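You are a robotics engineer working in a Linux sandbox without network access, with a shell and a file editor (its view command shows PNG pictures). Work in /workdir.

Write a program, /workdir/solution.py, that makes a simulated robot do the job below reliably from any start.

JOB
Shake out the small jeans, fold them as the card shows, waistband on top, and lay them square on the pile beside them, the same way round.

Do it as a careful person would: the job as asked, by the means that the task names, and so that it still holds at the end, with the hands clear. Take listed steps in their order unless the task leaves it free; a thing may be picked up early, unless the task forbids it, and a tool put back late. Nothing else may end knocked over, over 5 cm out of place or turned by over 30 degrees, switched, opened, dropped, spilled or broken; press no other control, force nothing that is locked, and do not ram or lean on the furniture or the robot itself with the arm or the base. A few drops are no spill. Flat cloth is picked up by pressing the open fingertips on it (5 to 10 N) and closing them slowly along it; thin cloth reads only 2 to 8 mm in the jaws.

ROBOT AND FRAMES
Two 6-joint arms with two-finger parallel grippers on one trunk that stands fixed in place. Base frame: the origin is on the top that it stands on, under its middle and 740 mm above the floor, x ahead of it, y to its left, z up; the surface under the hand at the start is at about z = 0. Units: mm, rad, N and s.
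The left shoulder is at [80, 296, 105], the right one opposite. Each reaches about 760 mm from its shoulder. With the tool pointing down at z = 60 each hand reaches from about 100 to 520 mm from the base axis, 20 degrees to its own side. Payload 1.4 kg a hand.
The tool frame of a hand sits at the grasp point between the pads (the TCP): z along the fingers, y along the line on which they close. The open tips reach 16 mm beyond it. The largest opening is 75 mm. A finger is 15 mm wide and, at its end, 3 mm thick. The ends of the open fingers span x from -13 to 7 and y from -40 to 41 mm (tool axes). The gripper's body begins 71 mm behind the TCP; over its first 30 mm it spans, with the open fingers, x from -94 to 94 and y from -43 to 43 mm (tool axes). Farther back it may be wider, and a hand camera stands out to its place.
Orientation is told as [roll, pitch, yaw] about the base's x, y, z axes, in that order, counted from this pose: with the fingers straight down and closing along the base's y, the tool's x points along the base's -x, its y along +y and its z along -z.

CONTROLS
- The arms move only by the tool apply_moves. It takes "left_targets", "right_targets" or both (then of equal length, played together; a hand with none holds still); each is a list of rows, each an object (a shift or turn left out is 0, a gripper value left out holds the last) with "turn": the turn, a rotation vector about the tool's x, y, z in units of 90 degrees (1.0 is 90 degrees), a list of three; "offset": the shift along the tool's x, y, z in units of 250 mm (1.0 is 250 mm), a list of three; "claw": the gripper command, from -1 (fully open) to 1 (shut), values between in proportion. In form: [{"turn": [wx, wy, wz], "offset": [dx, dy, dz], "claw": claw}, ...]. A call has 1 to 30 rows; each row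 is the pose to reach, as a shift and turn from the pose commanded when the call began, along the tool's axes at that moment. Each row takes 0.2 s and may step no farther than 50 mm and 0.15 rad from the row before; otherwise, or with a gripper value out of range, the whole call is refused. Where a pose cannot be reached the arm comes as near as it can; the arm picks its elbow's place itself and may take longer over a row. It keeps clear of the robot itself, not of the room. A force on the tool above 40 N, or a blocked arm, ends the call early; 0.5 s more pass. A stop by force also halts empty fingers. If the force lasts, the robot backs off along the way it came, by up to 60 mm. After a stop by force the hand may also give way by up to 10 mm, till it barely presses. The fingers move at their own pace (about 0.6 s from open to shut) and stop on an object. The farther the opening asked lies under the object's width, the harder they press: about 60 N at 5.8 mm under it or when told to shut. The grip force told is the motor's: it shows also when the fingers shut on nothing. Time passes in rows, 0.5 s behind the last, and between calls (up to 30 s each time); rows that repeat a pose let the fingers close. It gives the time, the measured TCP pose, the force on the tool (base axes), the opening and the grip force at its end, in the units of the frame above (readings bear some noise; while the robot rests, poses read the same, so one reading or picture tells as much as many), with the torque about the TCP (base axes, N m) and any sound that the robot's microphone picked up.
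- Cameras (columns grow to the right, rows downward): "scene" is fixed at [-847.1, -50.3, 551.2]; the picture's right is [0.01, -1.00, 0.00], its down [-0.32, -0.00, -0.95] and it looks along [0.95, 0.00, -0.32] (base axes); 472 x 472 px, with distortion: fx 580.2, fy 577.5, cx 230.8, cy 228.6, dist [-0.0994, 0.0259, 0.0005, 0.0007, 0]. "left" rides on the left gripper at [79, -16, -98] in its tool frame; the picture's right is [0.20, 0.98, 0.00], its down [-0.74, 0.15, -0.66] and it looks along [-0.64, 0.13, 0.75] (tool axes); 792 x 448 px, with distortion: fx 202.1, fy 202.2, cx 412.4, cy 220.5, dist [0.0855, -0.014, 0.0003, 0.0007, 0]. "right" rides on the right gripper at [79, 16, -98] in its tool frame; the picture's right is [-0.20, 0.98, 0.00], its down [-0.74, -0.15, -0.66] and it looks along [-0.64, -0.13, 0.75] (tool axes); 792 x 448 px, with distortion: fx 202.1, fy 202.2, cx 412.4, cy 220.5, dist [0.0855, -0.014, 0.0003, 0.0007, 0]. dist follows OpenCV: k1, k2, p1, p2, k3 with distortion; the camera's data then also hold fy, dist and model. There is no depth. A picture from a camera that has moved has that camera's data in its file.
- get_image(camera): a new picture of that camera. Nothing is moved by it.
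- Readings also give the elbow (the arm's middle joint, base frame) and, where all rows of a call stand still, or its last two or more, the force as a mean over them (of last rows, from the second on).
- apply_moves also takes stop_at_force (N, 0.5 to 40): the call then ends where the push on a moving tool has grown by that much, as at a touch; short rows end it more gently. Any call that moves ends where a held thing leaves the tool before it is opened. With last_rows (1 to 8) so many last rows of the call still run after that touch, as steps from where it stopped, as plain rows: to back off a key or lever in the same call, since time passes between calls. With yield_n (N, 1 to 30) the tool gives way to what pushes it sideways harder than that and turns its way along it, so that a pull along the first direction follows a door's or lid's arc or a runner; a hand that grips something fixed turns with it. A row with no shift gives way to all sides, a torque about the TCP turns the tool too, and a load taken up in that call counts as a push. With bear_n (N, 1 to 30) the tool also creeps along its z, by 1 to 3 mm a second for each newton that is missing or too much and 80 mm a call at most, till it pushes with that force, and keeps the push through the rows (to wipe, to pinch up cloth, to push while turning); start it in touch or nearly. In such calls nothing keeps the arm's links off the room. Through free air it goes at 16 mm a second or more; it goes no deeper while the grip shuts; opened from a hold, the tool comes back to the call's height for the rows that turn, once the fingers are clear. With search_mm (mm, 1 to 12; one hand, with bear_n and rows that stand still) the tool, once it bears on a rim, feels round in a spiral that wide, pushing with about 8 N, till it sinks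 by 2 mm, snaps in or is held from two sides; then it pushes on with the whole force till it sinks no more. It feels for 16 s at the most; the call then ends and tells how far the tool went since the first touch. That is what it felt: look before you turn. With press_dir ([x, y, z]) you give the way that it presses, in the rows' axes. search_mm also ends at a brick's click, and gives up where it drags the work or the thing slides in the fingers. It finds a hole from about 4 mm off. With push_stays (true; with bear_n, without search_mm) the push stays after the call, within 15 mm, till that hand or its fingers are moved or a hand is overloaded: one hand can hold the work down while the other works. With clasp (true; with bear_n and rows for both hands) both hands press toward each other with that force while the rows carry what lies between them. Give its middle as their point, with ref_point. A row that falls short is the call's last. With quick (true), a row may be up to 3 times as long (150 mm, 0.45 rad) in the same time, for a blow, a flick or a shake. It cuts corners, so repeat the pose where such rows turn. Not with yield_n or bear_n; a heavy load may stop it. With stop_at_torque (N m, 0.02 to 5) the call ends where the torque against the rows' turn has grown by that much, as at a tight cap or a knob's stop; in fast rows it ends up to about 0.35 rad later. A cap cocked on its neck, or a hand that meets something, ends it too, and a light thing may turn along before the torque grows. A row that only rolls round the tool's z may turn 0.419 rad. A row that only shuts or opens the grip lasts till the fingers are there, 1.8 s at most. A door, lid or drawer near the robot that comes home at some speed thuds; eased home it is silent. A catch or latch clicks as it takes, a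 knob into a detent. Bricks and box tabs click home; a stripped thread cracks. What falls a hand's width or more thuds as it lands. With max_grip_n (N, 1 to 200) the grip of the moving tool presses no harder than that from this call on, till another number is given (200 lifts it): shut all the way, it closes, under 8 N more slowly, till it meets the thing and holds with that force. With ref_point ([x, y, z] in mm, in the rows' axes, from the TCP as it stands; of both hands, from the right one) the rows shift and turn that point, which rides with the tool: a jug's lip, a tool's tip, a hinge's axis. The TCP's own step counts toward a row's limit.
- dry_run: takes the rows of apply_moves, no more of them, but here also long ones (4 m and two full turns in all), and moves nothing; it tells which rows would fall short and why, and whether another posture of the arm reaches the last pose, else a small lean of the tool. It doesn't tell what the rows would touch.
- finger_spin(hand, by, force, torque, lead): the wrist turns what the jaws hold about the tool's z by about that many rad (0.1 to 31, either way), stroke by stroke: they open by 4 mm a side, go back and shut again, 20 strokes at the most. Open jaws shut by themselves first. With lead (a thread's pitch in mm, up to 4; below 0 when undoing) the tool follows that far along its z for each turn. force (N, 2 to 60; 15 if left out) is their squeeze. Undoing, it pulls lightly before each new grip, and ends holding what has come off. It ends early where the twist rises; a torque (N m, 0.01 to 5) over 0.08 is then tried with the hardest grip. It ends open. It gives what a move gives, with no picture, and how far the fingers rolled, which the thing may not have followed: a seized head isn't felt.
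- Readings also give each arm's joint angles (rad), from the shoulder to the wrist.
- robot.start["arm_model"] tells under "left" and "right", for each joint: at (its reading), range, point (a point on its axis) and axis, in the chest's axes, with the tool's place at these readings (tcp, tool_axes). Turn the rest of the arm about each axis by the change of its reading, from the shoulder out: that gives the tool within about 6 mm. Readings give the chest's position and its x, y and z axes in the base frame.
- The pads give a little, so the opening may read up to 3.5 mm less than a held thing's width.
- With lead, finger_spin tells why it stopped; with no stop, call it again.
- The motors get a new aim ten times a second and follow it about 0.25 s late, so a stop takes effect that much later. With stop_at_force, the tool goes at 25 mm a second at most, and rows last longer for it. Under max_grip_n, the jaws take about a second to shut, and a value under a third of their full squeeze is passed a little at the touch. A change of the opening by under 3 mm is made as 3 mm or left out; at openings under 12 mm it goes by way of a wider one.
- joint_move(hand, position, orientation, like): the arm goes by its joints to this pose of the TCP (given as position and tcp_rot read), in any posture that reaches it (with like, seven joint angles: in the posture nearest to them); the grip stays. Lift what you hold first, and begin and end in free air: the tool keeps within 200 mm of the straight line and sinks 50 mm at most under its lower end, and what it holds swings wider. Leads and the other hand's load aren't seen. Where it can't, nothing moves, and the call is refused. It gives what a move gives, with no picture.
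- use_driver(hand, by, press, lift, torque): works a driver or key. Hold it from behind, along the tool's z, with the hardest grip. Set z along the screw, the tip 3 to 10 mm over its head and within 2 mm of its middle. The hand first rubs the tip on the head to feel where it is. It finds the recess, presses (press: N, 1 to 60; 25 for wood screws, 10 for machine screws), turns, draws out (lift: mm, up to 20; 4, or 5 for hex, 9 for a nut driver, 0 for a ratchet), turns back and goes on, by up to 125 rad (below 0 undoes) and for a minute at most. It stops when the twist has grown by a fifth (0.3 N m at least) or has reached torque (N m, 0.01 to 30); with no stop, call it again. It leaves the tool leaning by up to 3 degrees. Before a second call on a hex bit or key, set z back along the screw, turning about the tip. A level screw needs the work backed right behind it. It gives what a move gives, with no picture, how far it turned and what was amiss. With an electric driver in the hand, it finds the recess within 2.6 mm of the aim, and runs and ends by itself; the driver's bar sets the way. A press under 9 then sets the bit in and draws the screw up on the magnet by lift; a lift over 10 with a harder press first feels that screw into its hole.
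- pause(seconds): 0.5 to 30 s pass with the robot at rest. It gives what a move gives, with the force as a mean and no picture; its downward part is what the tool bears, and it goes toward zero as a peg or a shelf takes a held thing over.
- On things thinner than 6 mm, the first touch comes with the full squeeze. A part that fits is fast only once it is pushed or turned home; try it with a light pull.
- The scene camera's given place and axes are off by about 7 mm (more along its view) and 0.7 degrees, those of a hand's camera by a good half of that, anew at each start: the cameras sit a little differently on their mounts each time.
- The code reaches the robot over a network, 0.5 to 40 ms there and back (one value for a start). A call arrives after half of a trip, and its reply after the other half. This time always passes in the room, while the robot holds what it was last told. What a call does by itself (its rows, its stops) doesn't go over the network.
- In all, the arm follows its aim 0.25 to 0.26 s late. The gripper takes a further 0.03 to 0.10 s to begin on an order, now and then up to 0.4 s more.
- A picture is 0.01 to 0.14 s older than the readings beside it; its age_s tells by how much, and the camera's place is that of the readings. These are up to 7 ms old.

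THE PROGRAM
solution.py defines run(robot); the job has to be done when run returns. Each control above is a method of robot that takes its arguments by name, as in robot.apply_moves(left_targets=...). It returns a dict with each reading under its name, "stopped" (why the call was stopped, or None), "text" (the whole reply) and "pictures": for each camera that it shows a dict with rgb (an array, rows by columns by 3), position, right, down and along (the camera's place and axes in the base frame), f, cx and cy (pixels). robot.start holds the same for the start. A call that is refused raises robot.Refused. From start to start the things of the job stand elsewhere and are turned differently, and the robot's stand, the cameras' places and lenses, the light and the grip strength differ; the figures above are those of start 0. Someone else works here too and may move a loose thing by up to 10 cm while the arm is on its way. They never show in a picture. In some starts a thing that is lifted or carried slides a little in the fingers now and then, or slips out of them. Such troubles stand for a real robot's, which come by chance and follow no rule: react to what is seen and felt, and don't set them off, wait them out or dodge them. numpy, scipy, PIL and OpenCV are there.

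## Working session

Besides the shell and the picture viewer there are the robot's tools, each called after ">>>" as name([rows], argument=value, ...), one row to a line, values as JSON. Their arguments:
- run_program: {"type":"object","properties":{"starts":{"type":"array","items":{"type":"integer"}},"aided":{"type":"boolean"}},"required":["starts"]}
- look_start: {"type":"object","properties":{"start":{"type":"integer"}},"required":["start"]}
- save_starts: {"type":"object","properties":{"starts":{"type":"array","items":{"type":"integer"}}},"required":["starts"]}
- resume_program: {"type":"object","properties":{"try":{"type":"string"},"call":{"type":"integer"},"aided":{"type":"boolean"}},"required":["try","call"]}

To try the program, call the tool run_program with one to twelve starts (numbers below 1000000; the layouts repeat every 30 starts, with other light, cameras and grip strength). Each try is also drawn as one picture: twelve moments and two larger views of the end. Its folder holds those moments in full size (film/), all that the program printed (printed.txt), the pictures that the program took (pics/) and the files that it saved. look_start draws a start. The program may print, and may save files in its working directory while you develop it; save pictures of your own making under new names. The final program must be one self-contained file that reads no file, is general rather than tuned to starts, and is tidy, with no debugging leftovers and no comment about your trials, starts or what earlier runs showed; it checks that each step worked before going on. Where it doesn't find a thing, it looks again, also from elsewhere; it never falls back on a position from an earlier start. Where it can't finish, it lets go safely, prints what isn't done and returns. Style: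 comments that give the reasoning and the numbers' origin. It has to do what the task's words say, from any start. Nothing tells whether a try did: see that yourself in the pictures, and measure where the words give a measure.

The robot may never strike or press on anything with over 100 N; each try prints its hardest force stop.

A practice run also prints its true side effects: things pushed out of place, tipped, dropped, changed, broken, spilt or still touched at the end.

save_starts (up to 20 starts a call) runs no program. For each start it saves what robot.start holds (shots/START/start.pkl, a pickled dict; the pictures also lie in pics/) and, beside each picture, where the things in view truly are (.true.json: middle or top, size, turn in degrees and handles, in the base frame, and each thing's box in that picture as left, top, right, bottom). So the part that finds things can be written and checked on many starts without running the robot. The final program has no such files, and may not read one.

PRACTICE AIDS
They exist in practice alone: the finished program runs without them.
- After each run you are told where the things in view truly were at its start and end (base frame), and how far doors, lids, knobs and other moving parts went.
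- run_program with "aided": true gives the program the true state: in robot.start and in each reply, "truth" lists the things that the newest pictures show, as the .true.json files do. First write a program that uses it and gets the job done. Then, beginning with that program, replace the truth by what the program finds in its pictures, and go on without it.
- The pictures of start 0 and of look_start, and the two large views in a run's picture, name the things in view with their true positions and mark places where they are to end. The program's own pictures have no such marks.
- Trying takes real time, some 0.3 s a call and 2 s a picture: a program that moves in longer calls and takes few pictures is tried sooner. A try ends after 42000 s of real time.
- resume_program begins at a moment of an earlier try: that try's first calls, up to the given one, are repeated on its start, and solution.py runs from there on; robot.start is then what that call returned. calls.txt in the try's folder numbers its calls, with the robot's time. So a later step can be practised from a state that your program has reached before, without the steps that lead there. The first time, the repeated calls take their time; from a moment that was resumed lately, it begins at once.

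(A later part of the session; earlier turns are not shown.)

```bash
cd /workdir && cat dev/e16.py && cat dev/front.py && cat dev/mid.py
```

```text
LAZ=D(-54); LX=heading(LAZ); LY=left_of(LX); L0=UV(254,103,0)[:2]
def LP(x,z,y=0): return at_height(L0+(x-254)*LX+y*LY,z)
def lane(k): k=np.array(k,float); return np.round([(k[:2]-L0)@LX+254,(k[:2]-L0)@LY,k[2]]).astype(int).tolist()
def LK(x,z,az,rise,roll=0,w=(1,3,1),sl=3,y=0): return (LP(x,z,y),pointing(D(az),D(rise),D(roll)),w,sl)
def state(rig,tag,*cams):
    snaps(rig,*cams); t=jeans_truth(rig); log('S',tag,'tip',lane(rig.tip(side)),[lane(k) for k in t['own_corners']+[t['neck']]],[lane(k)[:2] for k in t['corners']],t['top_z'],rig.width(side))
def over(x): return [LK(470,250,36,0),LK(390,225,36,-10,-30),LK(300,150,36,-25,-60),LK(x+12,75,36,-35,-85,2),LK(x,38,36,-40,-90,3,1.5)]
def path(kind,az):
    if kind=='R': return [LK(20,660,az,28),LK(130,590,az-10,15),LK(260,500,(az+36)/2,10),LK(380,400,36,8),LK(480,305,36,5),LK(520,240,36,0)]+over(250)
    return [LK(500,660,az,28),LK(400,595,az+5,15),LK(150,468,50,10),LK(290,435,36,8),LK(355,360,36,5),LK(500,235,36,0)]+over(265)
def lay(rig,kind,az,again):
    Kn=path(kind,az)
    if again:
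        q,i=glide(rig,side,[LK(300,170,36,-25,-60,.5,8),LK(380,330,36,0,0,.5,8),LK(280 if kind=='R' else 430,560,45,15,0,.5,8),Kn[0]],tag='up'); rig.follow({side:q})
    q,i=glide(rig,side,Kn,tag='lay'+kind); rig.play({side:[q[0]]*3}); off=settle(rig,side,tries=1); state(rig,f'hang{kind}{az}','scene','left')
    q=q+off*np.linspace(1,.15,len(q))[:,None]
    rig.follow({side:q[:i[2]+1]},32); state(rig,'hem','left'); rig.follow({side:q[i[2]:i[5]+1]},34); state(rig,'mid','left'); rig.follow({side:q[i[5]:]},30); state(rig,'end','left')
def carry(rig,E,out,kind,d,h,force,lean):
    m,v=rig.room.pile[:2]; top=rig.room.pile[4]; u=-left_of(v); F=flip_for(out,-LY); G=F@turn_about(1,-lean); T=lambda t,z,s=-5:at_height(m+v*t+u*s,top+z)
    C=lambda az,tilt:facing(az,D(-tilt))@G; a0,a1=bearing(out),bearing(v); g=lambda t,z:at_height(E-t*out,z); W=(1,4,1)
    rest=[(g(75,130),C(a0,20),W,5),(g(170,225),C(a0-.2,0),W,6),(g(250,325),C((a0+a1)/2,0),(.3,2,.3),6),(T(-130,245),C(a1,0),W,3),(T(-115,185),C(a1,15),W,2),(T(-50,135),C(a1,25),W,2),(T(25,95),C(a1,40),W,2),(T(70,55),C(a1,55),3,1.5),(T(88,22),C(a1,60),3,1.5)]
    back=-rest[-1][1][:,2]; rest+=[(rest[-1][0]+back*60+10*UP,C(a1,60),2,3),(rest[-1][0]+back*70+110*UP,C(a1,40),.3,6)]
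    q,i=nip(rig,side,E,out,d,17. if kind=='R' else 26.,h,rest,75.,F,force,cap=15. if kind=='R' else 45.,tag='all',lean=lean,end=22.)
    def tell(tag,*c):
        snaps(rig,*c); t=jeans_truth(rig); P=lambda k:np.round([(np.array(k[:2])-m)@v,(np.array(k[:2])-m)@u,k[2]-top]).astype(int).tolist()
        log('P',tag,'tip',P(rig.tip('right')),[P(k) for k in t['own_corners']+[t['neck']]],[P(k)[:2] for k in t['corners']],t['top_z']-top,rig.width(side))
    rig.follow({side:q[:i[2]+1]},32); tell('up','scene','left'); rig.follow({side:q[i[2]:i[3]+1]},30); off=settle(rig,side,tries=1); tell('over','left')
    q[i[3]:]+=off*np.linspace(1,0,len(q)-i[3])[:,None]
    rig.follow({side:q[i[3]:i[6]+1]},25); tell('half','left'); rig.follow({side:q[i[6]:i[8]+1]},22); tell('down','left')
    rig.play({side:[(shifted(side,rig.aim[side],8*UP),42.)]*2}); rig.follow({side:q[i[8]+1:]},25); tell('free','left')
    see(rig,m,v,150,125,100.); log('END',jeans_truth(rig))
@guarded
def run(robot):
    rig,N,fake=opening_steps(robot); kind='RZ'[N%2]; n=N//2
    azs=np.roll([55,85,110] if kind=='R' else [10,45,28],n)[:2]
    q=regrip(rig,D(10),28.,16.,fake,[LK(380,400,20,-10,0,.5,12),LK(260 if kind=='R' else 440,620,40,22,0,.5,10),path(kind,azs[0])[0]]); rig.follow({side:q}); shake(rig,side,n=2)
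    for j,az in enumerate(azs): lay(rig,kind,az,j)
    p,R=fk(side,rig.aim[side]); t=tip_of(side,rig.aim[side]); q,i=glide(rig,side,[(t-R[:,2]*20+6*UP,R,3,2),(t-R[:,2]*70+15*UP,R,3,2),(t-R[:,2]*70+70*UP,R,.3,6)],tag='off')
    rig.play({side:[(shifted(side,rig.aim[side],4*UP),32.)]*2+list(q)})
    see(rig,LP(290,0,20)[:2],LX,220,110,15.); state(rig,'free','left'); B,A,neck=truth3(rig); E=(neck*.3+(A+B)*.35)[:2]
    if fake: E=LP(240,0,15)[:2]
    if kind=='Z' and not fake:
        x=sorted(lane(k)[0] for k in jeans_truth(rig)['corners']); x=(x[0]+x[1])/2; E=E+np.clip(x-lane(at_height(E,0))[0],-15,0)*LX
    if kind=='R': carry(rig,E,-LX,kind,28.,(6,9,12)[n%3],(7,11)[n//3],D(30))
    else: carry(rig,E,-LX,kind,(42,50,56)[n%3],22.,(7,11)[n//3],D(25))

def A_(u,v,z,az,rise,w=(3,1,1),sl=6,roll=90): return (UV(u,v,z),pointing(D(az),D(rise),D(roll)),w,sl)
TOP=A_(140,85,670,50,10,2)
def take_corner(rig,c,w,n,sg,d,h,s=12.):
    out=-w*np.cos(D(sg))+n*np.sin(D(sg)); g=at_height(c,0); az=bearing(w); T=TOP[0]
    rest=[(g*.75+T*.25+10*UP,pointing(az,D(-65),D(90)),.4,10),(g*.35+T*.65+20*UP,pointing((az+D(50))/2,D(-15),D(90)),.4,12),TOP]
    return nip(rig,side,c-s*n+d*np.tan(D(sg))*n*.5,out,d,4.,h,rest,d+24,flip_for(out,-n),tag='B')
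def tip_corner(pic,near,b,l,z=9.,within=55.):
    """outermost denim along the diagonal; edges measured just beside it"""
    ch=Chart(pic,z); light=ch.rgb.sum(-1); m=ch.denim&(light>.2*np.percentile(light[ch.seen],80))
    m=ndimage.binary_opening(m,iterations=2); P=ch.POINTS[m]; P=P[np.linalg.norm(P-near,axis=1)<within]
    if len(P)<30: return near
    far=P@heading(D(-8)); return P[far>far.max()-3].mean(0)+4*heading(D(-8))
def spread(rig,N,fake):
    lay=[A_(200,95,480,35,-10,.5,12),A_(320,105,330,25,-50,.5,10),A_(430,105,200,45,-85),A_(445,25,160,45,-70),A_(452,-45,90,45,-55),A_(455,-98,22,45,-50,(10,2,2),3)]
    shake(rig,side,n=2); snaps(rig,'scene'); B,A,neck=truth3(rig); r=rig.tip(side); log('HANG',[uvz(k-r) for k in (B,A,neck)],rig.width(side))
    qq,ii=glide(rig,side,[TOP]+lay,tag='lay')
    rig.follow({side:qq[:ii[3]+1]},42); rig.follow({side:qq[ii[3]:]},32); pic=rig.picture('left')
    B,A,neck=truth3(rig); log('LAY',np.linalg.norm(A-B).round(),[uvz(k) for k in (rig.tip(side),B,A,neck)],jeans_truth(rig).get('lies_open'))
def regrip(rig,skew,d,s,fake,rest,h=6.,thick=8.,force=6.,push=0.):
    az=D(-130); b=heading(az); l=-left_of(b); out=-b*np.cos(skew)+l*np.sin(skew); F=flip_for(out,l); W0=d+26.; end=1.4*thick
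    def at(I,w,th,yaw=out):
        R=facing(bearing(yaw),-th); return I+R[:,1]*w/2,R@F
    g=tip_of(side,rig.aim[side]); c=UV(432,112,0)[:2]; firm=(8,.3,.3)
    M=lambda k,z:at_height(g[:2]+(c+s*l+d*b-g[:2])*k,z)
    q,i=glide(rig,side,[(*at(M(.15,75),0,D(-25),-b),firm,5),(*at(M(.55,105),0,0,-b),firm,5)],tag='back'); rig.follow({side:q},30)
    def look(tag,c):
        pic=rig.picture(side); c=c if fake else tip_corner(pic,c,b,l); log('SEEN',tag,uvz(at_height(c,0)),[uvz(k) for k in [rig.tip(side)]+truth3(rig)]); return c
    c=look(1,c)
    q,i=glide(rig,side,[(*at(M(.8,85),0,0),firm,4),(*at(M(.97,55),0,0),(20,2,2),2)],tag='back'); rig.follow({side:q},30); c=look(2,c)
    I=at_height(c+s*l+d*b,thick); G=at_height(I,0); tilt=lambda w:min(np.arcsin(min(1,h/w)),D(22))
    rest=[(G+150*UP+at_height(l*30,0),frame(at_height(b*.3-l*.5,-1),at_height(l,-.3)),.5,8)]+rest
    opens=np.r_[np.arange(16,W0-3,9.),W0]; shuts=np.arange(W0,0,-8.)[1:]
    poses=[at(I+24*UP,4,0),at(I+10*UP,4,0),at(I,4,0)]+[at(I,w-3,D(-9)*k) for w,k in zip(opens,np.linspace(.3,1,len(opens)))]+[at(I,W0,0),at(I,W0,tilt(W0))]+[at(I,max(w+3,end),tilt(max(w+3,end))) for w in shuts]
    qs,cost=steer(rig.room,side,[a[0] for a in poses],[a[1] for a in poses],100,.5,None,None,12.); log(' regrip cost',cost)
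    rig.follow({side:qs[:1]},20); rig.play({side:[qs[0]]}); off=settle(rig,side,tol=2.); look(3,c)
    J=lambda k,a,f=force,p=0.:pressed(side,shifted(side,a,fk(side,a)[1][:,0]*0.7*(-1)**k)+off,at_height(-out*p*f,-f))
    err=lambda a:np.round([(e:=rig.tip(side)-tip_of(side,a))[:2]@out,e[:2]@left_of(out),e[2]],1)
    rig.play({side:[qs[1]+off,qs[2]+off,J(0,qs[2],force-1)]}); log('  contact err',err(qs[2]),rig.force(side)); look(4,c)
    n=len(opens)+5
    rig.play({side:[(J(k,a),w) for k,(a,w) in enumerate(zip(qs[3:n],np.r_[opens,W0,W0]))]}); log('  open err',err(qs[n-1]),rig.force(side)); look(5,c)
    rows=[(J(k,a,force,push),w) for k,(a,w) in enumerate(zip(qs[n:],shuts))]+[(J(len(shuts),qs[-1]),0.),J(len(shuts)+1,qs[-1])]
    try: rig.play({side:rows})
    except Trouble as e:
        log('  trouble',e); rig.play({side:[(rows[-2][0],0.),rows[-1]]})
    log('HELD both',rig.width(side),'err',err(qs[-1])); look(6,c)
    p,R=poses[-1]; q,i=glide(rig,side,[(p+5*UP,R,30,1),(p+45*UP,R,5,2)]+rest,start=qs[-1],tag='hoist'); return q
def opening_steps(robot):
    rig = Rig(robot); true_room(rig); N=variant()%12; fake='fake' in os.getcwd()
    survey(rig); H,th=heap_frame(rig)
    peel(rig,H,th)
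    rig.go("left",watch(rig,"left",(260,-170,100),np.array([260,230,440.])),opening=14.)
    for k in range(3):
        c,w,n=band_of(rig,fake)
        if not fake: c=corner_fit(rig.chart,c,w,n)
        q,i=take_corner(rig,c,w,n,0,29.,1.5,s=14.)
        if rig.width(side)>1.5: break
        let_go(rig,side,q[1:2])
    rig.follow({side:q}); spread(rig,N,fake); return rig,N,fake

side='right'; loose=(.6,.1,.2)
def peel(rig,H,th):
    g=H([317,-105]); a=th+D(102); c=H([190,-90]); e=H([215,-400])
    q,i=route(rig,side,start_knots(g,6,a)+[K(c,300,a,0,loose,10),K((c+e)/2,220,a-.6,0,loose,15),K(e,45,a-1.2,0,loose,10),K(e,130,a-1.2,0,loose,15)])
    pinch(rig,side,q); rig.follow({side:q[:i[-2]+1]},40); let_go(rig,side,q[i[-2]+1:],50)
def see(rig,c,b,hl,hw,z=5.):
    pts=[at_height(c+i*hl*b+j*hw*left_of(b),z) for i in(-1,0,1) for j in(-1,0,1)]
    rig.go('right',viewpoint(rig,'right',pts),opening=14.); return rig.picture('right')
def edge_fit(ch,c,w,n,lo,hi):
    pts=ch.POINTS[ch.denim]; s,t=(pts-c)@w,(pts-c)@n; keep=(t>-40)&(t<30); s,t=s[keep],t[keep]
    bins=np.arange(lo,hi,5.); top=np.array([t[abs(s-x)<2.5].max(initial=-70) for x in bins]); ok=top>-70
    if ok.sum()<5: return c,w,n
    f=least_squares(lambda x:x[0]+x[1]*bins[ok]-top[ok],[0,0],loss='soft_l1',f_scale=1.5).x; log(' edge',f.round(2),top.round())
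    return c+f[0]*n,unit(w+f[1]*n),unit(n-f[1]*w)
def band_of(rig,fake):
    t=jeans_truth(rig); c=np.array(t['own_corners'][2][:2]); neck=np.array(t['neck'][:2]); w=unit(neck-c); n=-left_of(w)
    w=unit(neck+14*n-c); n=-left_of(w); pic=see(rig,c+70*w-30*n,w,110,60)
    rig.chart=Chart(pic,8.); return (c,w,n) if fake else edge_fit(rig.chart,c,w,n,12,85)
def zlays(rig,variants,w=-5.,below=28.,lean=RISE,length=608.):
    m,v=rig.room.pile[:2]; top=rig.room.pile[4]; u=-left_of(v); az=bearing(u); T=lambda t,z,s=0:at_height(m+v*t+u*(w+s),top+z); hang=length-below; rad=230-below
    C=lambda roll=0:pointing(az,0,D(roll)); W=(4,20,4); G=turn_about(1,lean)
    rig.go('left',watch(rig,'left',(430,-420,300),np.array([190,20,470.])),opening=14.); shake(rig,'right',n=2); snaps(rig,'scene','left')
    arc=lambda a:(T(-112+rad*np.sin(D(a)),24+rad*np.cos(D(a))),pointing(az,D(-22*a/90),D(-a*.9)),(3,6,3),1.5)
    for j,(dip,turn,drop) in enumerate(variants):
        r=tip_of('right',rig.aim['right'])
        K=[(r+10*UP,pointing(D(-10)),.3,8)] if j==0 else [(arc(50)[0]+30*UP,arc(50)[1],.5,8),(T(-20,330),C(),1,8),(T(-60,hang+30),C(),1,8)]
        K+=[(T(-180,hang+20),C(),W,3),(T(-175,hang-dip),C(),W,2),(T(-50,hang-dip-8),C(),W,2),(T(turn,hang-105),C(),W,2),(T(turn-15,hang-105-drop),C(),W,2),(T(-125,rad+22),C(10),W,2),arc(15),arc(40),arc(65),arc(86)]
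        back=-(K[-1][1]@G.T)[:,2]
        K+=[(K[-1][0]+back*70+8*UP,K[-1][1],(5,2,2),2),(K[-1][0]+back*100+90*UP,K[-1][1],.3,5)]
        q,i=glide(rig,'right',K,tag='zlay',grip=G); i=i[-12:]
        def tell(tag):
            snaps(rig,'left'); t=jeans_truth(rig); P=lambda k:np.round([(np.array(k[:2])-m)@v,(np.array(k[:2])-m)@u,k[2]-top]).astype(int).tolist()
            log('Z',j,tag,'tip',P(rig.tip('right')),[P(k) for k in t['own_corners']+[t['neck']]],[P(k)[:2] for k in t['corners']],t['top_z']-top)
        rig.follow({'right':q[:i[0]+1]},40); off=settle(rig,'right',tries=1); tell('hang')
        rig.follow({'right':q[i[0]:i[3]+1]+off},28); tell('hem')
        fade=np.linspace(1,.6,i[5]-i[3]+1)[:,None]; rig.follow({'right':q[i[3]:i[5]+1]+off*fade},30); tell('mid')
        fade=np.linspace(.6,.2,i[9]-i[5]+1)[:,None]; rig.follow({'right':q[i[5]:i[9]+1]+off*fade},28); tell('end'); snaps(rig,'right')
    rig.play({'right':[(rig.aim['right'],35.)]}); rig.follow({'right':q[i[9]:]+off*.2},25); tell('free')

def nip(rig,side,edge,out,d,thick,h,rest,W0,F,force=6.,push=0.,cap=15.,tag='nip',lean=0.,end=None):
    """inner fingertip presses d inside the edge on cloth this thick; the outer one lies h lower"""
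    az=bearing(out); I=at_height(edge-d*out,thick+6*np.sin(lean)); end=end or 1.4*thick
    def at(w):
        R=facing(az,-min(np.arcsin(min(1,h/w)),D(cap))); return I+R[:,1]*w/2,R@F@turn_about(1,-lean)
    p,R=at(W0); pe,Re=at(end)
    q,i=glide(rig,side,[(p+85*UP,R,(4,1,1),4),(p+40*UP,R,20,1),(p,R,60,1),(pe,Re,30,1),(pe+45*UP,Re,5,2)]+rest,start=None,tag=tag)
    ws=np.arange(W0,0,-8.)[1:]; poses=[at(W0)]+[at(max(w+3,end)) for w in ws]
    qs,_=steer(rig.room,side,[a[0] for a in poses],[a[1] for a in poses],100,.5,q[i[2]],None,12.); c,qs=qs[0],qs[1:]
    rig.play({side:rig.way_to(side,q[0],opening=W0,floor=70)+[q[i[1]]]+[shifted(side,c,22*UP)]*2})
    off=settle(rig,side,tol=2.)
    rig.play({side:[shifted(side,c,10*UP)+off,c+off,pressed(side,c+off,-(force-1)*UP)]})
    tilt=lambda:np.degrees(np.arcsin(-fk(side,rig.joints(side))[1][2,1]*np.sign(fk(side,rig.joints(side))[1][:2,1]@out))).round(1)
    err=lambda a:np.round([(e:=rig.tip(side)-tip_of(side,a))[:2]@out,e[:2]@left_of(out),e[2]],1)
    log('  contact err',err(c),'tilt',tilt(),'F',rig.force(side)); rig.picture(side)
    J=lambda k,a:pressed(side,shifted(side,a,fk(side,a)[1][:,0]*0.7*(-1)**k)+off,at_height(-out*push*force,-force))
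    rows=[(J(k,a),w) for k,(a,w) in enumerate(zip(qs,ws))]+[(J(len(qs),qs[-1]),0.),J(len(qs)+1,qs[-1])]
    try: rig.play({side:rows})
    except Trouble as e:
        log('  trouble',e); rig.play({side:[(rows[-2][0],0.),rows[-1]]})
    log('HELD',tag,rig.width(side),'err',err(qs[-1]),'tilt',tilt()); rig.picture(side)
    return q[i[3]:],[k-i[3] for k in i[5:]]
def corner_fit(ch,c,w,n):
    pts=ch.POINTS[ch.denim]; s,t=(pts-c)@w,(pts-c)@n; s=s[(t>-15)&(t<-4)&(abs(s)<30)]
    return c+w*np.percentile(s,2) if len(s)>10 else c
def uvz(k): return np.round([k[:2]@U,k[:2]@V,k[2]]).astype(int).tolist()
```

>>> run_program(starts=[8,42,78,112,144,175,190,210,248,282,318,352], aided=true)

```text
start 8: the program ran to its end; ended at 170 s after 101 calls; force stops 0; side effects: none; picture: runs/022_start8/film.png
truly, at the start (base frame, mm): small jeans middle [217.0, -124.0, 19.0], its own corners (two of the hem, then the upper outer ends) [[230.0, -415.0, 10.0], [313.0, -148.0, 5.0], [301.0, -153.0, 8.0], [206.0, -82.0, 2.0]], the middle of its top edge [288.0, -58.0, 3.0], 39% lying open; folded small jeans middle [529.0, -516.0, 64.0], turned -45.0 degrees; folded small jeans middle [520.0, -519.0, 39.0], turned -44.0 degrees; jeans folding card middle [588.0, -82.0, 133.0], turned -44.0 degrees; folded small jeans middle [531.0, -516.0, 13.0], turned -46.0 degrees
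truly, at the end (base frame, mm): small jeans middle [523.0, -526.0, 95.0], its own corners (two of the hem, then the upper outer ends) [[473.0, -564.0, 79.0], [455.0, -558.0, 82.0], [576.0, -435.0, 133.0], [561.0, -433.0, 121.0]], the middle of its top edge [647.0, -498.0, 88.0], 22% lying open; folded small jeans middle [529.0, -516.0, 64.0], turned -45.0 degrees; folded small jeans middle [520.0, -519.0, 39.0], turned -44.0 degrees; folded small jeans middle [531.0, -516.0, 13.0], turned -46.0 degrees

start 42: the program ran to its end; ended at 169 s after 100 calls; force stops 0; side effects: none; picture: runs/022_start42/film.png
truly, at the start (base frame, mm): small jeans middle [217.0, -128.0, 19.0], its own corners (two of the hem, then the upper outer ends) [[225.0, -419.0, 10.0], [312.0, -153.0, 5.0], [301.0, -158.0, 8.0], [207.0, -86.0, 2.0]], the middle of its top edge [290.0, -63.0, 3.0], 39% lying open; folded small jeans middle [529.0, -516.0, 64.0], turned -45.0 degrees; folded small jeans middle [520.0, -519.0, 39.0], turned -44.0 degrees; folded small jeans middle [531.0, -516.0, 13.0], turned -46.0 degrees; jeans folding card middle [578.0, -46.0, 133.0], turned -45.0 degrees
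truly, at the end (base frame, mm): small jeans middle [546.0, -515.0, 95.0], its own corners (two of the hem, then the upper outer ends) [[465.0, -562.0, 79.0], [463.0, -577.0, 79.0], [572.0, -417.0, 122.0], [567.0, -425.0, 108.0]], the middle of its top edge [655.0, -478.0, 119.0], 20% lying open; folded small jeans middle [529.0, -516.0, 64.0], turned -45.0 degrees; folded small jeans middle [520.0, -519.0, 39.0], turned -44.0 degrees; folded small jeans middle [531.0, -516.0, 13.0], turned -46.0 degrees; jeans folding card middle [578.0, -46.0, 133.0], turned -45.0 degrees

start 78: the program ran to its end; ended at 175 s after 102 calls; force stops 0; side effects: none; picture: runs/022_start78/film.png
truly, at the start (base frame, mm): small jeans middle [207.0, -163.0, 19.0], its own corners (two of the hem, then the upper outer ends) [[234.0, -453.0, 10.0], [304.0, -182.0, 5.0], [293.0, -188.0, 8.0], [194.0, -122.0, 2.0]], the middle of its top edge [275.0, -94.0, 3.0], 39% lying open; folded small jeans middle [494.0, -481.0, 64.0], turned -45.0 degrees; folded small jeans middle [484.0, -484.0, 39.0], turned -44.0 degrees; folded small jeans middle [495.0, -481.0, 13.0], turned -46.0 degrees; jeans folding card middle [532.0, -3.0, 133.0], turned -45.0 degrees
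truly, at the end (base frame, mm): small jeans middle [478.0, -473.0, 92.0], its own corners (two of the hem, then the upper outer ends) [[420.0, -512.0, 80.0], [435.0, -514.0, 86.0], [543.0, -394.0, 122.0], [513.0, -368.0, 121.0]], the middle of its top edge [599.0, -451.0, 89.0], 25% lying open; folded small jeans middle [494.0, -481.0, 64.0], turned -45.0 degrees; folded small jeans middle [484.0, -484.0, 39.0], turned -44.0 degrees; folded small jeans middle [495.0, -481.0, 13.0], turned -46.0 degrees; jeans folding card middle [532.0, -3.0, 133.0], turned -45.0 degrees

start 112: the program ran to its end; ended at 172 s after 102 calls; force stops 0; side effects: none; picture: runs/022_start112/film.png
truly, at the start (base frame, mm): small jeans middle [228.0, -111.0, 19.0], its own corners (two of the hem, then the upper outer ends) [[234.0, -402.0, 10.0], [323.0, -138.0, 5.0], [312.0, -142.0, 8.0], [219.0, -70.0, 2.0]], the middle of its top edge [301.0, -47.0, 3.0], 39% lying open; folded small jeans middle [494.0, -481.0, 64.0], turned -45.0 degrees; folded small jeans middle [484.0, -484.0, 39.0], turned -44.0 degrees; jeans folding card middle [532.0, -91.0, 133.0], turned -49.0 degrees; folded small jeans middle [495.0, -481.0, 13.0], turned -46.0 degrees
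truly, at the end (base frame, mm): small jeans middle [376.0, -389.0, 46.0], its own corners (two of the hem, then the upper outer ends) [[282.0, -304.0, 1.0], [318.0, -349.0, 1.0], [546.0, -357.0, 103.0], [545.0, -397.0, 84.0]], the middle of its top edge [576.0, -464.0, 96.0], 35% lying open; folded small jeans middle [494.0, -481.0, 64.0], turned -45.0 degrees; folded small jeans middle [484.0, -484.0, 39.0], turned -44.0 degrees; folded small jeans middle [495.0, -481.0, 13.0], turned -46.0 degrees

start 144: the program ran to its end; ended at 172 s after 101 calls; force stops 0; side effects: none; picture: runs/022_start144/film.png
truly, at the start (base frame, mm): small jeans middle [217.0, -162.0, 19.0], its own corners (two of the hem, then the upper outer ends) [[269.0, -448.0, 10.0], [316.0, -172.0, 5.0], [305.0, -179.0, 8.0], [201.0, -122.0, 2.0]], the middle of its top edge [279.0, -87.0, 3.0], 39% lying open; folded small jeans middle [494.0, -481.0, 64.0], turned -45.0 degrees; jeans folding card middle [530.0, -110.0, 133.0], turned -50.0 degrees; folded small jeans middle [484.0, -484.0, 39.0], turned -44.0 degrees; folded small jeans middle [495.0, -481.0, 13.0], turned -46.0 degrees
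truly, at the end (base frame, mm): small jeans middle [483.0, -488.0, 93.0], its own corners (two of the hem, then the upper outer ends) [[452.0, -540.0, 79.0], [416.0, -507.0, 79.0], [538.0, -400.0, 127.0], [519.0, -396.0, 112.0]], the middle of its top edge [606.0, -459.0, 93.0], 23% lying open; folded small jeans middle [494.0, -481.0, 64.0], turned -45.0 degrees; folded small jeans middle [484.0, -484.0, 39.0], turned -44.0 degrees; folded small jeans middle [495.0, -481.0, 13.0], turned -46.0 degrees

start 175: the program ran to its end; ended at 171 s after 101 calls; force stops 0; side effects: none; picture: runs/022_start175/film.png
truly, at the start (base frame, mm): small jeans middle [253.0, -143.0, 19.0], its own corners (two of the hem, then the upper outer ends) [[298.0, -430.0, 10.0], [351.0, -156.0, 5.0], [341.0, -162.0, 8.0], [239.0, -102.0, 2.0]], the middle of its top edge [317.0, -69.0, 3.0], 39% lying open; folded small jeans middle [494.0, -481.0, 64.0], turned -45.0 degrees; folded small jeans middle [484.0, -484.0, 39.0], turned -44.0 degrees; folded small jeans middle [495.0, -481.0, 13.0], turned -46.0 degrees; jeans folding card middle [540.0, -47.0, 133.0], turned -50.0 degrees
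truly, at the end (base frame, mm): small jeans middle [480.0, -479.0, 104.0], its own corners (two of the hem, then the upper outer ends) [[444.0, -586.0, 80.0], [393.0, -564.0, 70.0], [552.0, -371.0, 132.0], [537.0, -397.0, 115.0]], the middle of its top edge [590.0, -457.0, 92.0], 21% lying open; folded small jeans middle [494.0, -481.0, 64.0], turned -45.0 degrees; folded small jeans middle [484.0, -484.0, 39.0], turned -44.0 degrees; folded small jeans middle [495.0, -481.0, 13.0], turned -46.0 degrees; jeans folding card middle [540.0, -47.0, 133.0], turned -50.0 degrees

start 190: the program ran to its end; ended at 174 s after 103 calls; force stops 0; side effects: none; picture: runs/022_start190/film.png
truly, at the start (base frame, mm): small jeans middle [197.0, -152.0, 19.0], its own corners (two of the hem, then the upper outer ends) [[236.0, -440.0, 10.0], [295.0, -167.0, 5.0], [284.0, -173.0, 8.0], [183.0, -111.0, 2.0]], the middle of its top edge [263.0, -80.0, 3.0], 39% lying open; folded small jeans middle [494.0, -481.0, 64.0], turned -45.0 degrees; folded small jeans middle [484.0, -484.0, 39.0], turned -44.0 degrees; folded small jeans middle [495.0, -481.0, 13.0], turned -46.0 degrees; jeans folding card middle [477.0, 41.0, 133.0], turned -43.0 degrees
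truly, at the end (base frame, mm): small jeans middle [477.0, -476.0, 95.0], its own corners (two of the hem, then the upper outer ends) [[456.0, -500.0, 78.0], [452.0, -538.0, 82.0], [524.0, -394.0, 146.0], [531.0, -403.0, 108.0]], the middle of its top edge [601.0, -439.0, 104.0], 23% lying open; folded small jeans middle [494.0, -481.0, 64.0], turned -45.0 degrees; folded small jeans middle [484.0, -484.0, 39.0], turned -44.0 degrees; jeans folding card middle [477.0, 41.0, 133.0], turned -43.0 degrees; folded small jeans middle [495.0, -481.0, 13.0], turned -46.0 degrees

start 210: the program ran to its end; ended at 171 s after 102 calls; force stops 0; side effects: none; picture: runs/022_start210/film.png
truly, at the start (base frame, mm): small jeans middle [211.0, -97.0, 19.0], its own corners (two of the hem, then the upper outer ends) [[241.0, -387.0, 9.0], [308.0, -116.0, 5.0], [297.0, -121.0, 8.0], [198.0, -57.0, 2.0]], the middle of its top edge [279.0, -27.0, 3.0], 39% lying open; folded small jeans middle [459.0, -445.0, 64.0], turned -45.0 degrees; folded small jeans middle [449.0, -448.0, 39.0], turned -44.0 degrees; folded small jeans middle [460.0, -445.0, 13.0], turned -46.0 degrees; jeans folding card middle [509.0, -61.0, 133.0], turned -51.0 degrees
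truly, at the end (base frame, mm): small jeans middle [443.0, -421.0, 99.0], its own corners (two of the hem, then the upper outer ends) [[408.0, -465.0, 85.0], [365.0, -434.0, 79.0], [516.0, -362.0, 133.0], [511.0, -344.0, 125.0]], the middle of its top edge [557.0, -443.0, 83.0], 19% lying open; folded small jeans middle [459.0, -445.0, 64.0], turned -45.0 degrees; folded small jeans middle [449.0, -448.0, 39.0], turned -44.0 degrees; folded small jeans middle [460.0, -445.0, 13.0], turned -46.0 degrees; jeans folding card middle [509.0, -61.0, 133.0], turned -51.0 degrees

start 248: the program ran to its end; ended at 171 s after 99 calls; force stops 0; side effects: none; picture: runs/022_start248/film.png
truly, at the start (base frame, mm): small jeans middle [217.0, -124.0, 19.0], its own corners (two of the hem, then the upper outer ends) [[230.0, -415.0, 10.0], [313.0, -148.0, 5.0], [301.0, -153.0, 8.0], [206.0, -82.0, 2.0]], the middle of its top edge [288.0, -58.0, 3.0], 39% lying open; folded small jeans middle [529.0, -516.0, 64.0], turned -45.0 degrees; folded small jeans middle [520.0, -519.0, 39.0], turned -44.0 degrees; jeans folding card middle [588.0, -82.0, 133.0], turned -44.0 degrees; folded small jeans middle [531.0, -516.0, 13.0], turned -46.0 degrees
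truly, at the end (base frame, mm): small jeans middle [510.0, -514.0, 95.0], its own corners (two of the hem, then the upper outer ends) [[482.0, -553.0, 78.0], [483.0, -588.0, 79.0], [589.0, -427.0, 128.0], [576.0, -435.0, 95.0]], the middle of its top edge [613.0, -532.0, 102.0], 23% lying open; folded small jeans middle [529.0, -516.0, 64.0], turned -45.0 degrees; folded small jeans middle [520.0, -519.0, 39.0], turned -44.0 degrees; folded small jeans middle [531.0, -516.0, 13.0], turned -46.0 degrees

start 282: the program ran to its end; ended at 170 s after 101 calls; force stops 0; side effects: none; picture: runs/022_start282/film.png
truly, at the start (base frame, mm): small jeans middle [217.0, -128.0, 19.0], its own corners (two of the hem, then the upper outer ends) [[225.0, -419.0, 10.0], [312.0, -153.0, 5.0], [301.0, -158.0, 8.0], [207.0, -86.0, 2.0]], the middle of its top edge [290.0, -63.0, 3.0], 39% lying open; folded small jeans middle [529.0, -516.0, 64.0], turned -45.0 degrees; folded small jeans middle [520.0, -519.0, 39.0], turned -44.0 degrees; folded small jeans middle [531.0, -516.0, 13.0], turned -46.0 degrees; jeans folding card middle [578.0, -46.0, 133.0], turned -45.0 degrees
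truly, at the end (base frame, mm): small jeans middle [457.0, -479.0, 71.0], its own corners (two of the hem, then the upper outer ends) [[437.0, -614.0, 41.0], [299.0, -308.0, 2.0], [584.0, -396.0, 111.0], [578.0, -436.0, 93.0]], the middle of its top edge [607.0, -508.0, 95.0], 39% lying open; folded small jeans middle [529.0, -516.0, 64.0], turned -45.0 degrees; folded small jeans middle [520.0, -519.0, 39.0], turned -44.0 degrees; folded small jeans middle [531.0, -516.0, 13.0], turned -46.0 degrees

start 318: the program ran to its end; ended at 173 s after 102 calls; force stops 0; side effects: none; picture: runs/022_start318/film.png
truly, at the start (base frame, mm): small jeans middle [207.0, -163.0, 19.0], its own corners (two of the hem, then the upper outer ends) [[234.0, -453.0, 10.0], [304.0, -182.0, 5.0], [293.0, -188.0, 8.0], [194.0, -122.0, 2.0]], the middle of its top edge [275.0, -94.0, 3.0], 39% lying open; folded small jeans middle [494.0, -481.0, 64.0], turned -45.0 degrees; folded small jeans middle [484.0, -484.0, 39.0], turned -44.0 degrees; folded small jeans middle [495.0, -481.0, 13.0], turned -46.0 degrees; jeans folding card middle [532.0, -3.0, 133.0], turned -45.0 degrees
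truly, at the end (base frame, mm): small jeans middle [489.0, -489.0, 93.0], its own corners (two of the hem, then the upper outer ends) [[426.0, -529.0, 83.0], [409.0, -501.0, 79.0], [528.0, -389.0, 114.0], [492.0, -386.0, 106.0]], the middle of its top edge [598.0, -445.0, 101.0], 22% lying open; folded small jeans middle [494.0, -481.0, 64.0], turned -45.0 degrees; folded small jeans middle [484.0, -484.0, 39.0], turned -44.0 degrees; jeans folding card middle [532.0, -3.0, 133.0], turned -45.0 degrees

start 352: the program ran to its end; ended at 172 s after 102 calls; force stops 0; side effects: none; picture: runs/022_start352/film.png
truly, at the start (base frame, mm): small jeans middle [228.0, -111.0, 19.0], its own corners (two of the hem, then the upper outer ends) [[234.0, -402.0, 10.0], [323.0, -138.0, 5.0], [312.0, -142.0, 8.0], [219.0, -70.0, 2.0]], the middle of its top edge [301.0, -47.0, 3.0], 39% lying open; folded small jeans middle [494.0, -481.0, 64.0], turned -45.0 degrees; folded small jeans middle [484.0, -484.0, 39.0], turned -44.0 degrees; jeans folding card middle [532.0, -91.0, 133.0], turned -49.0 degrees; folded small jeans middle [495.0, -481.0, 13.0], turned -46.0 degrees
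truly, at the end (base frame, mm): small jeans middle [427.0, -448.0, 67.0], its own corners (two of the hem, then the upper outer ends) [[447.0, -518.0, 79.0], [273.0, -322.0, 7.0], [560.0, -387.0, 108.0], [519.0, -379.0, 98.0]], the middle of its top edge [575.0, -481.0, 91.0], 36% lying open; folded small jeans middle [494.0, -481.0, 64.0], turned -45.0 degrees; folded small jeans middle [484.0, -484.0, 39.0], turned -44.0 degrees; folded small jeans middle [495.0, -481.0, 13.0], turned -46.0 degrees; jeans folding card middle [532.0, -91.0, 133.0], turned -49.0 degrees
```

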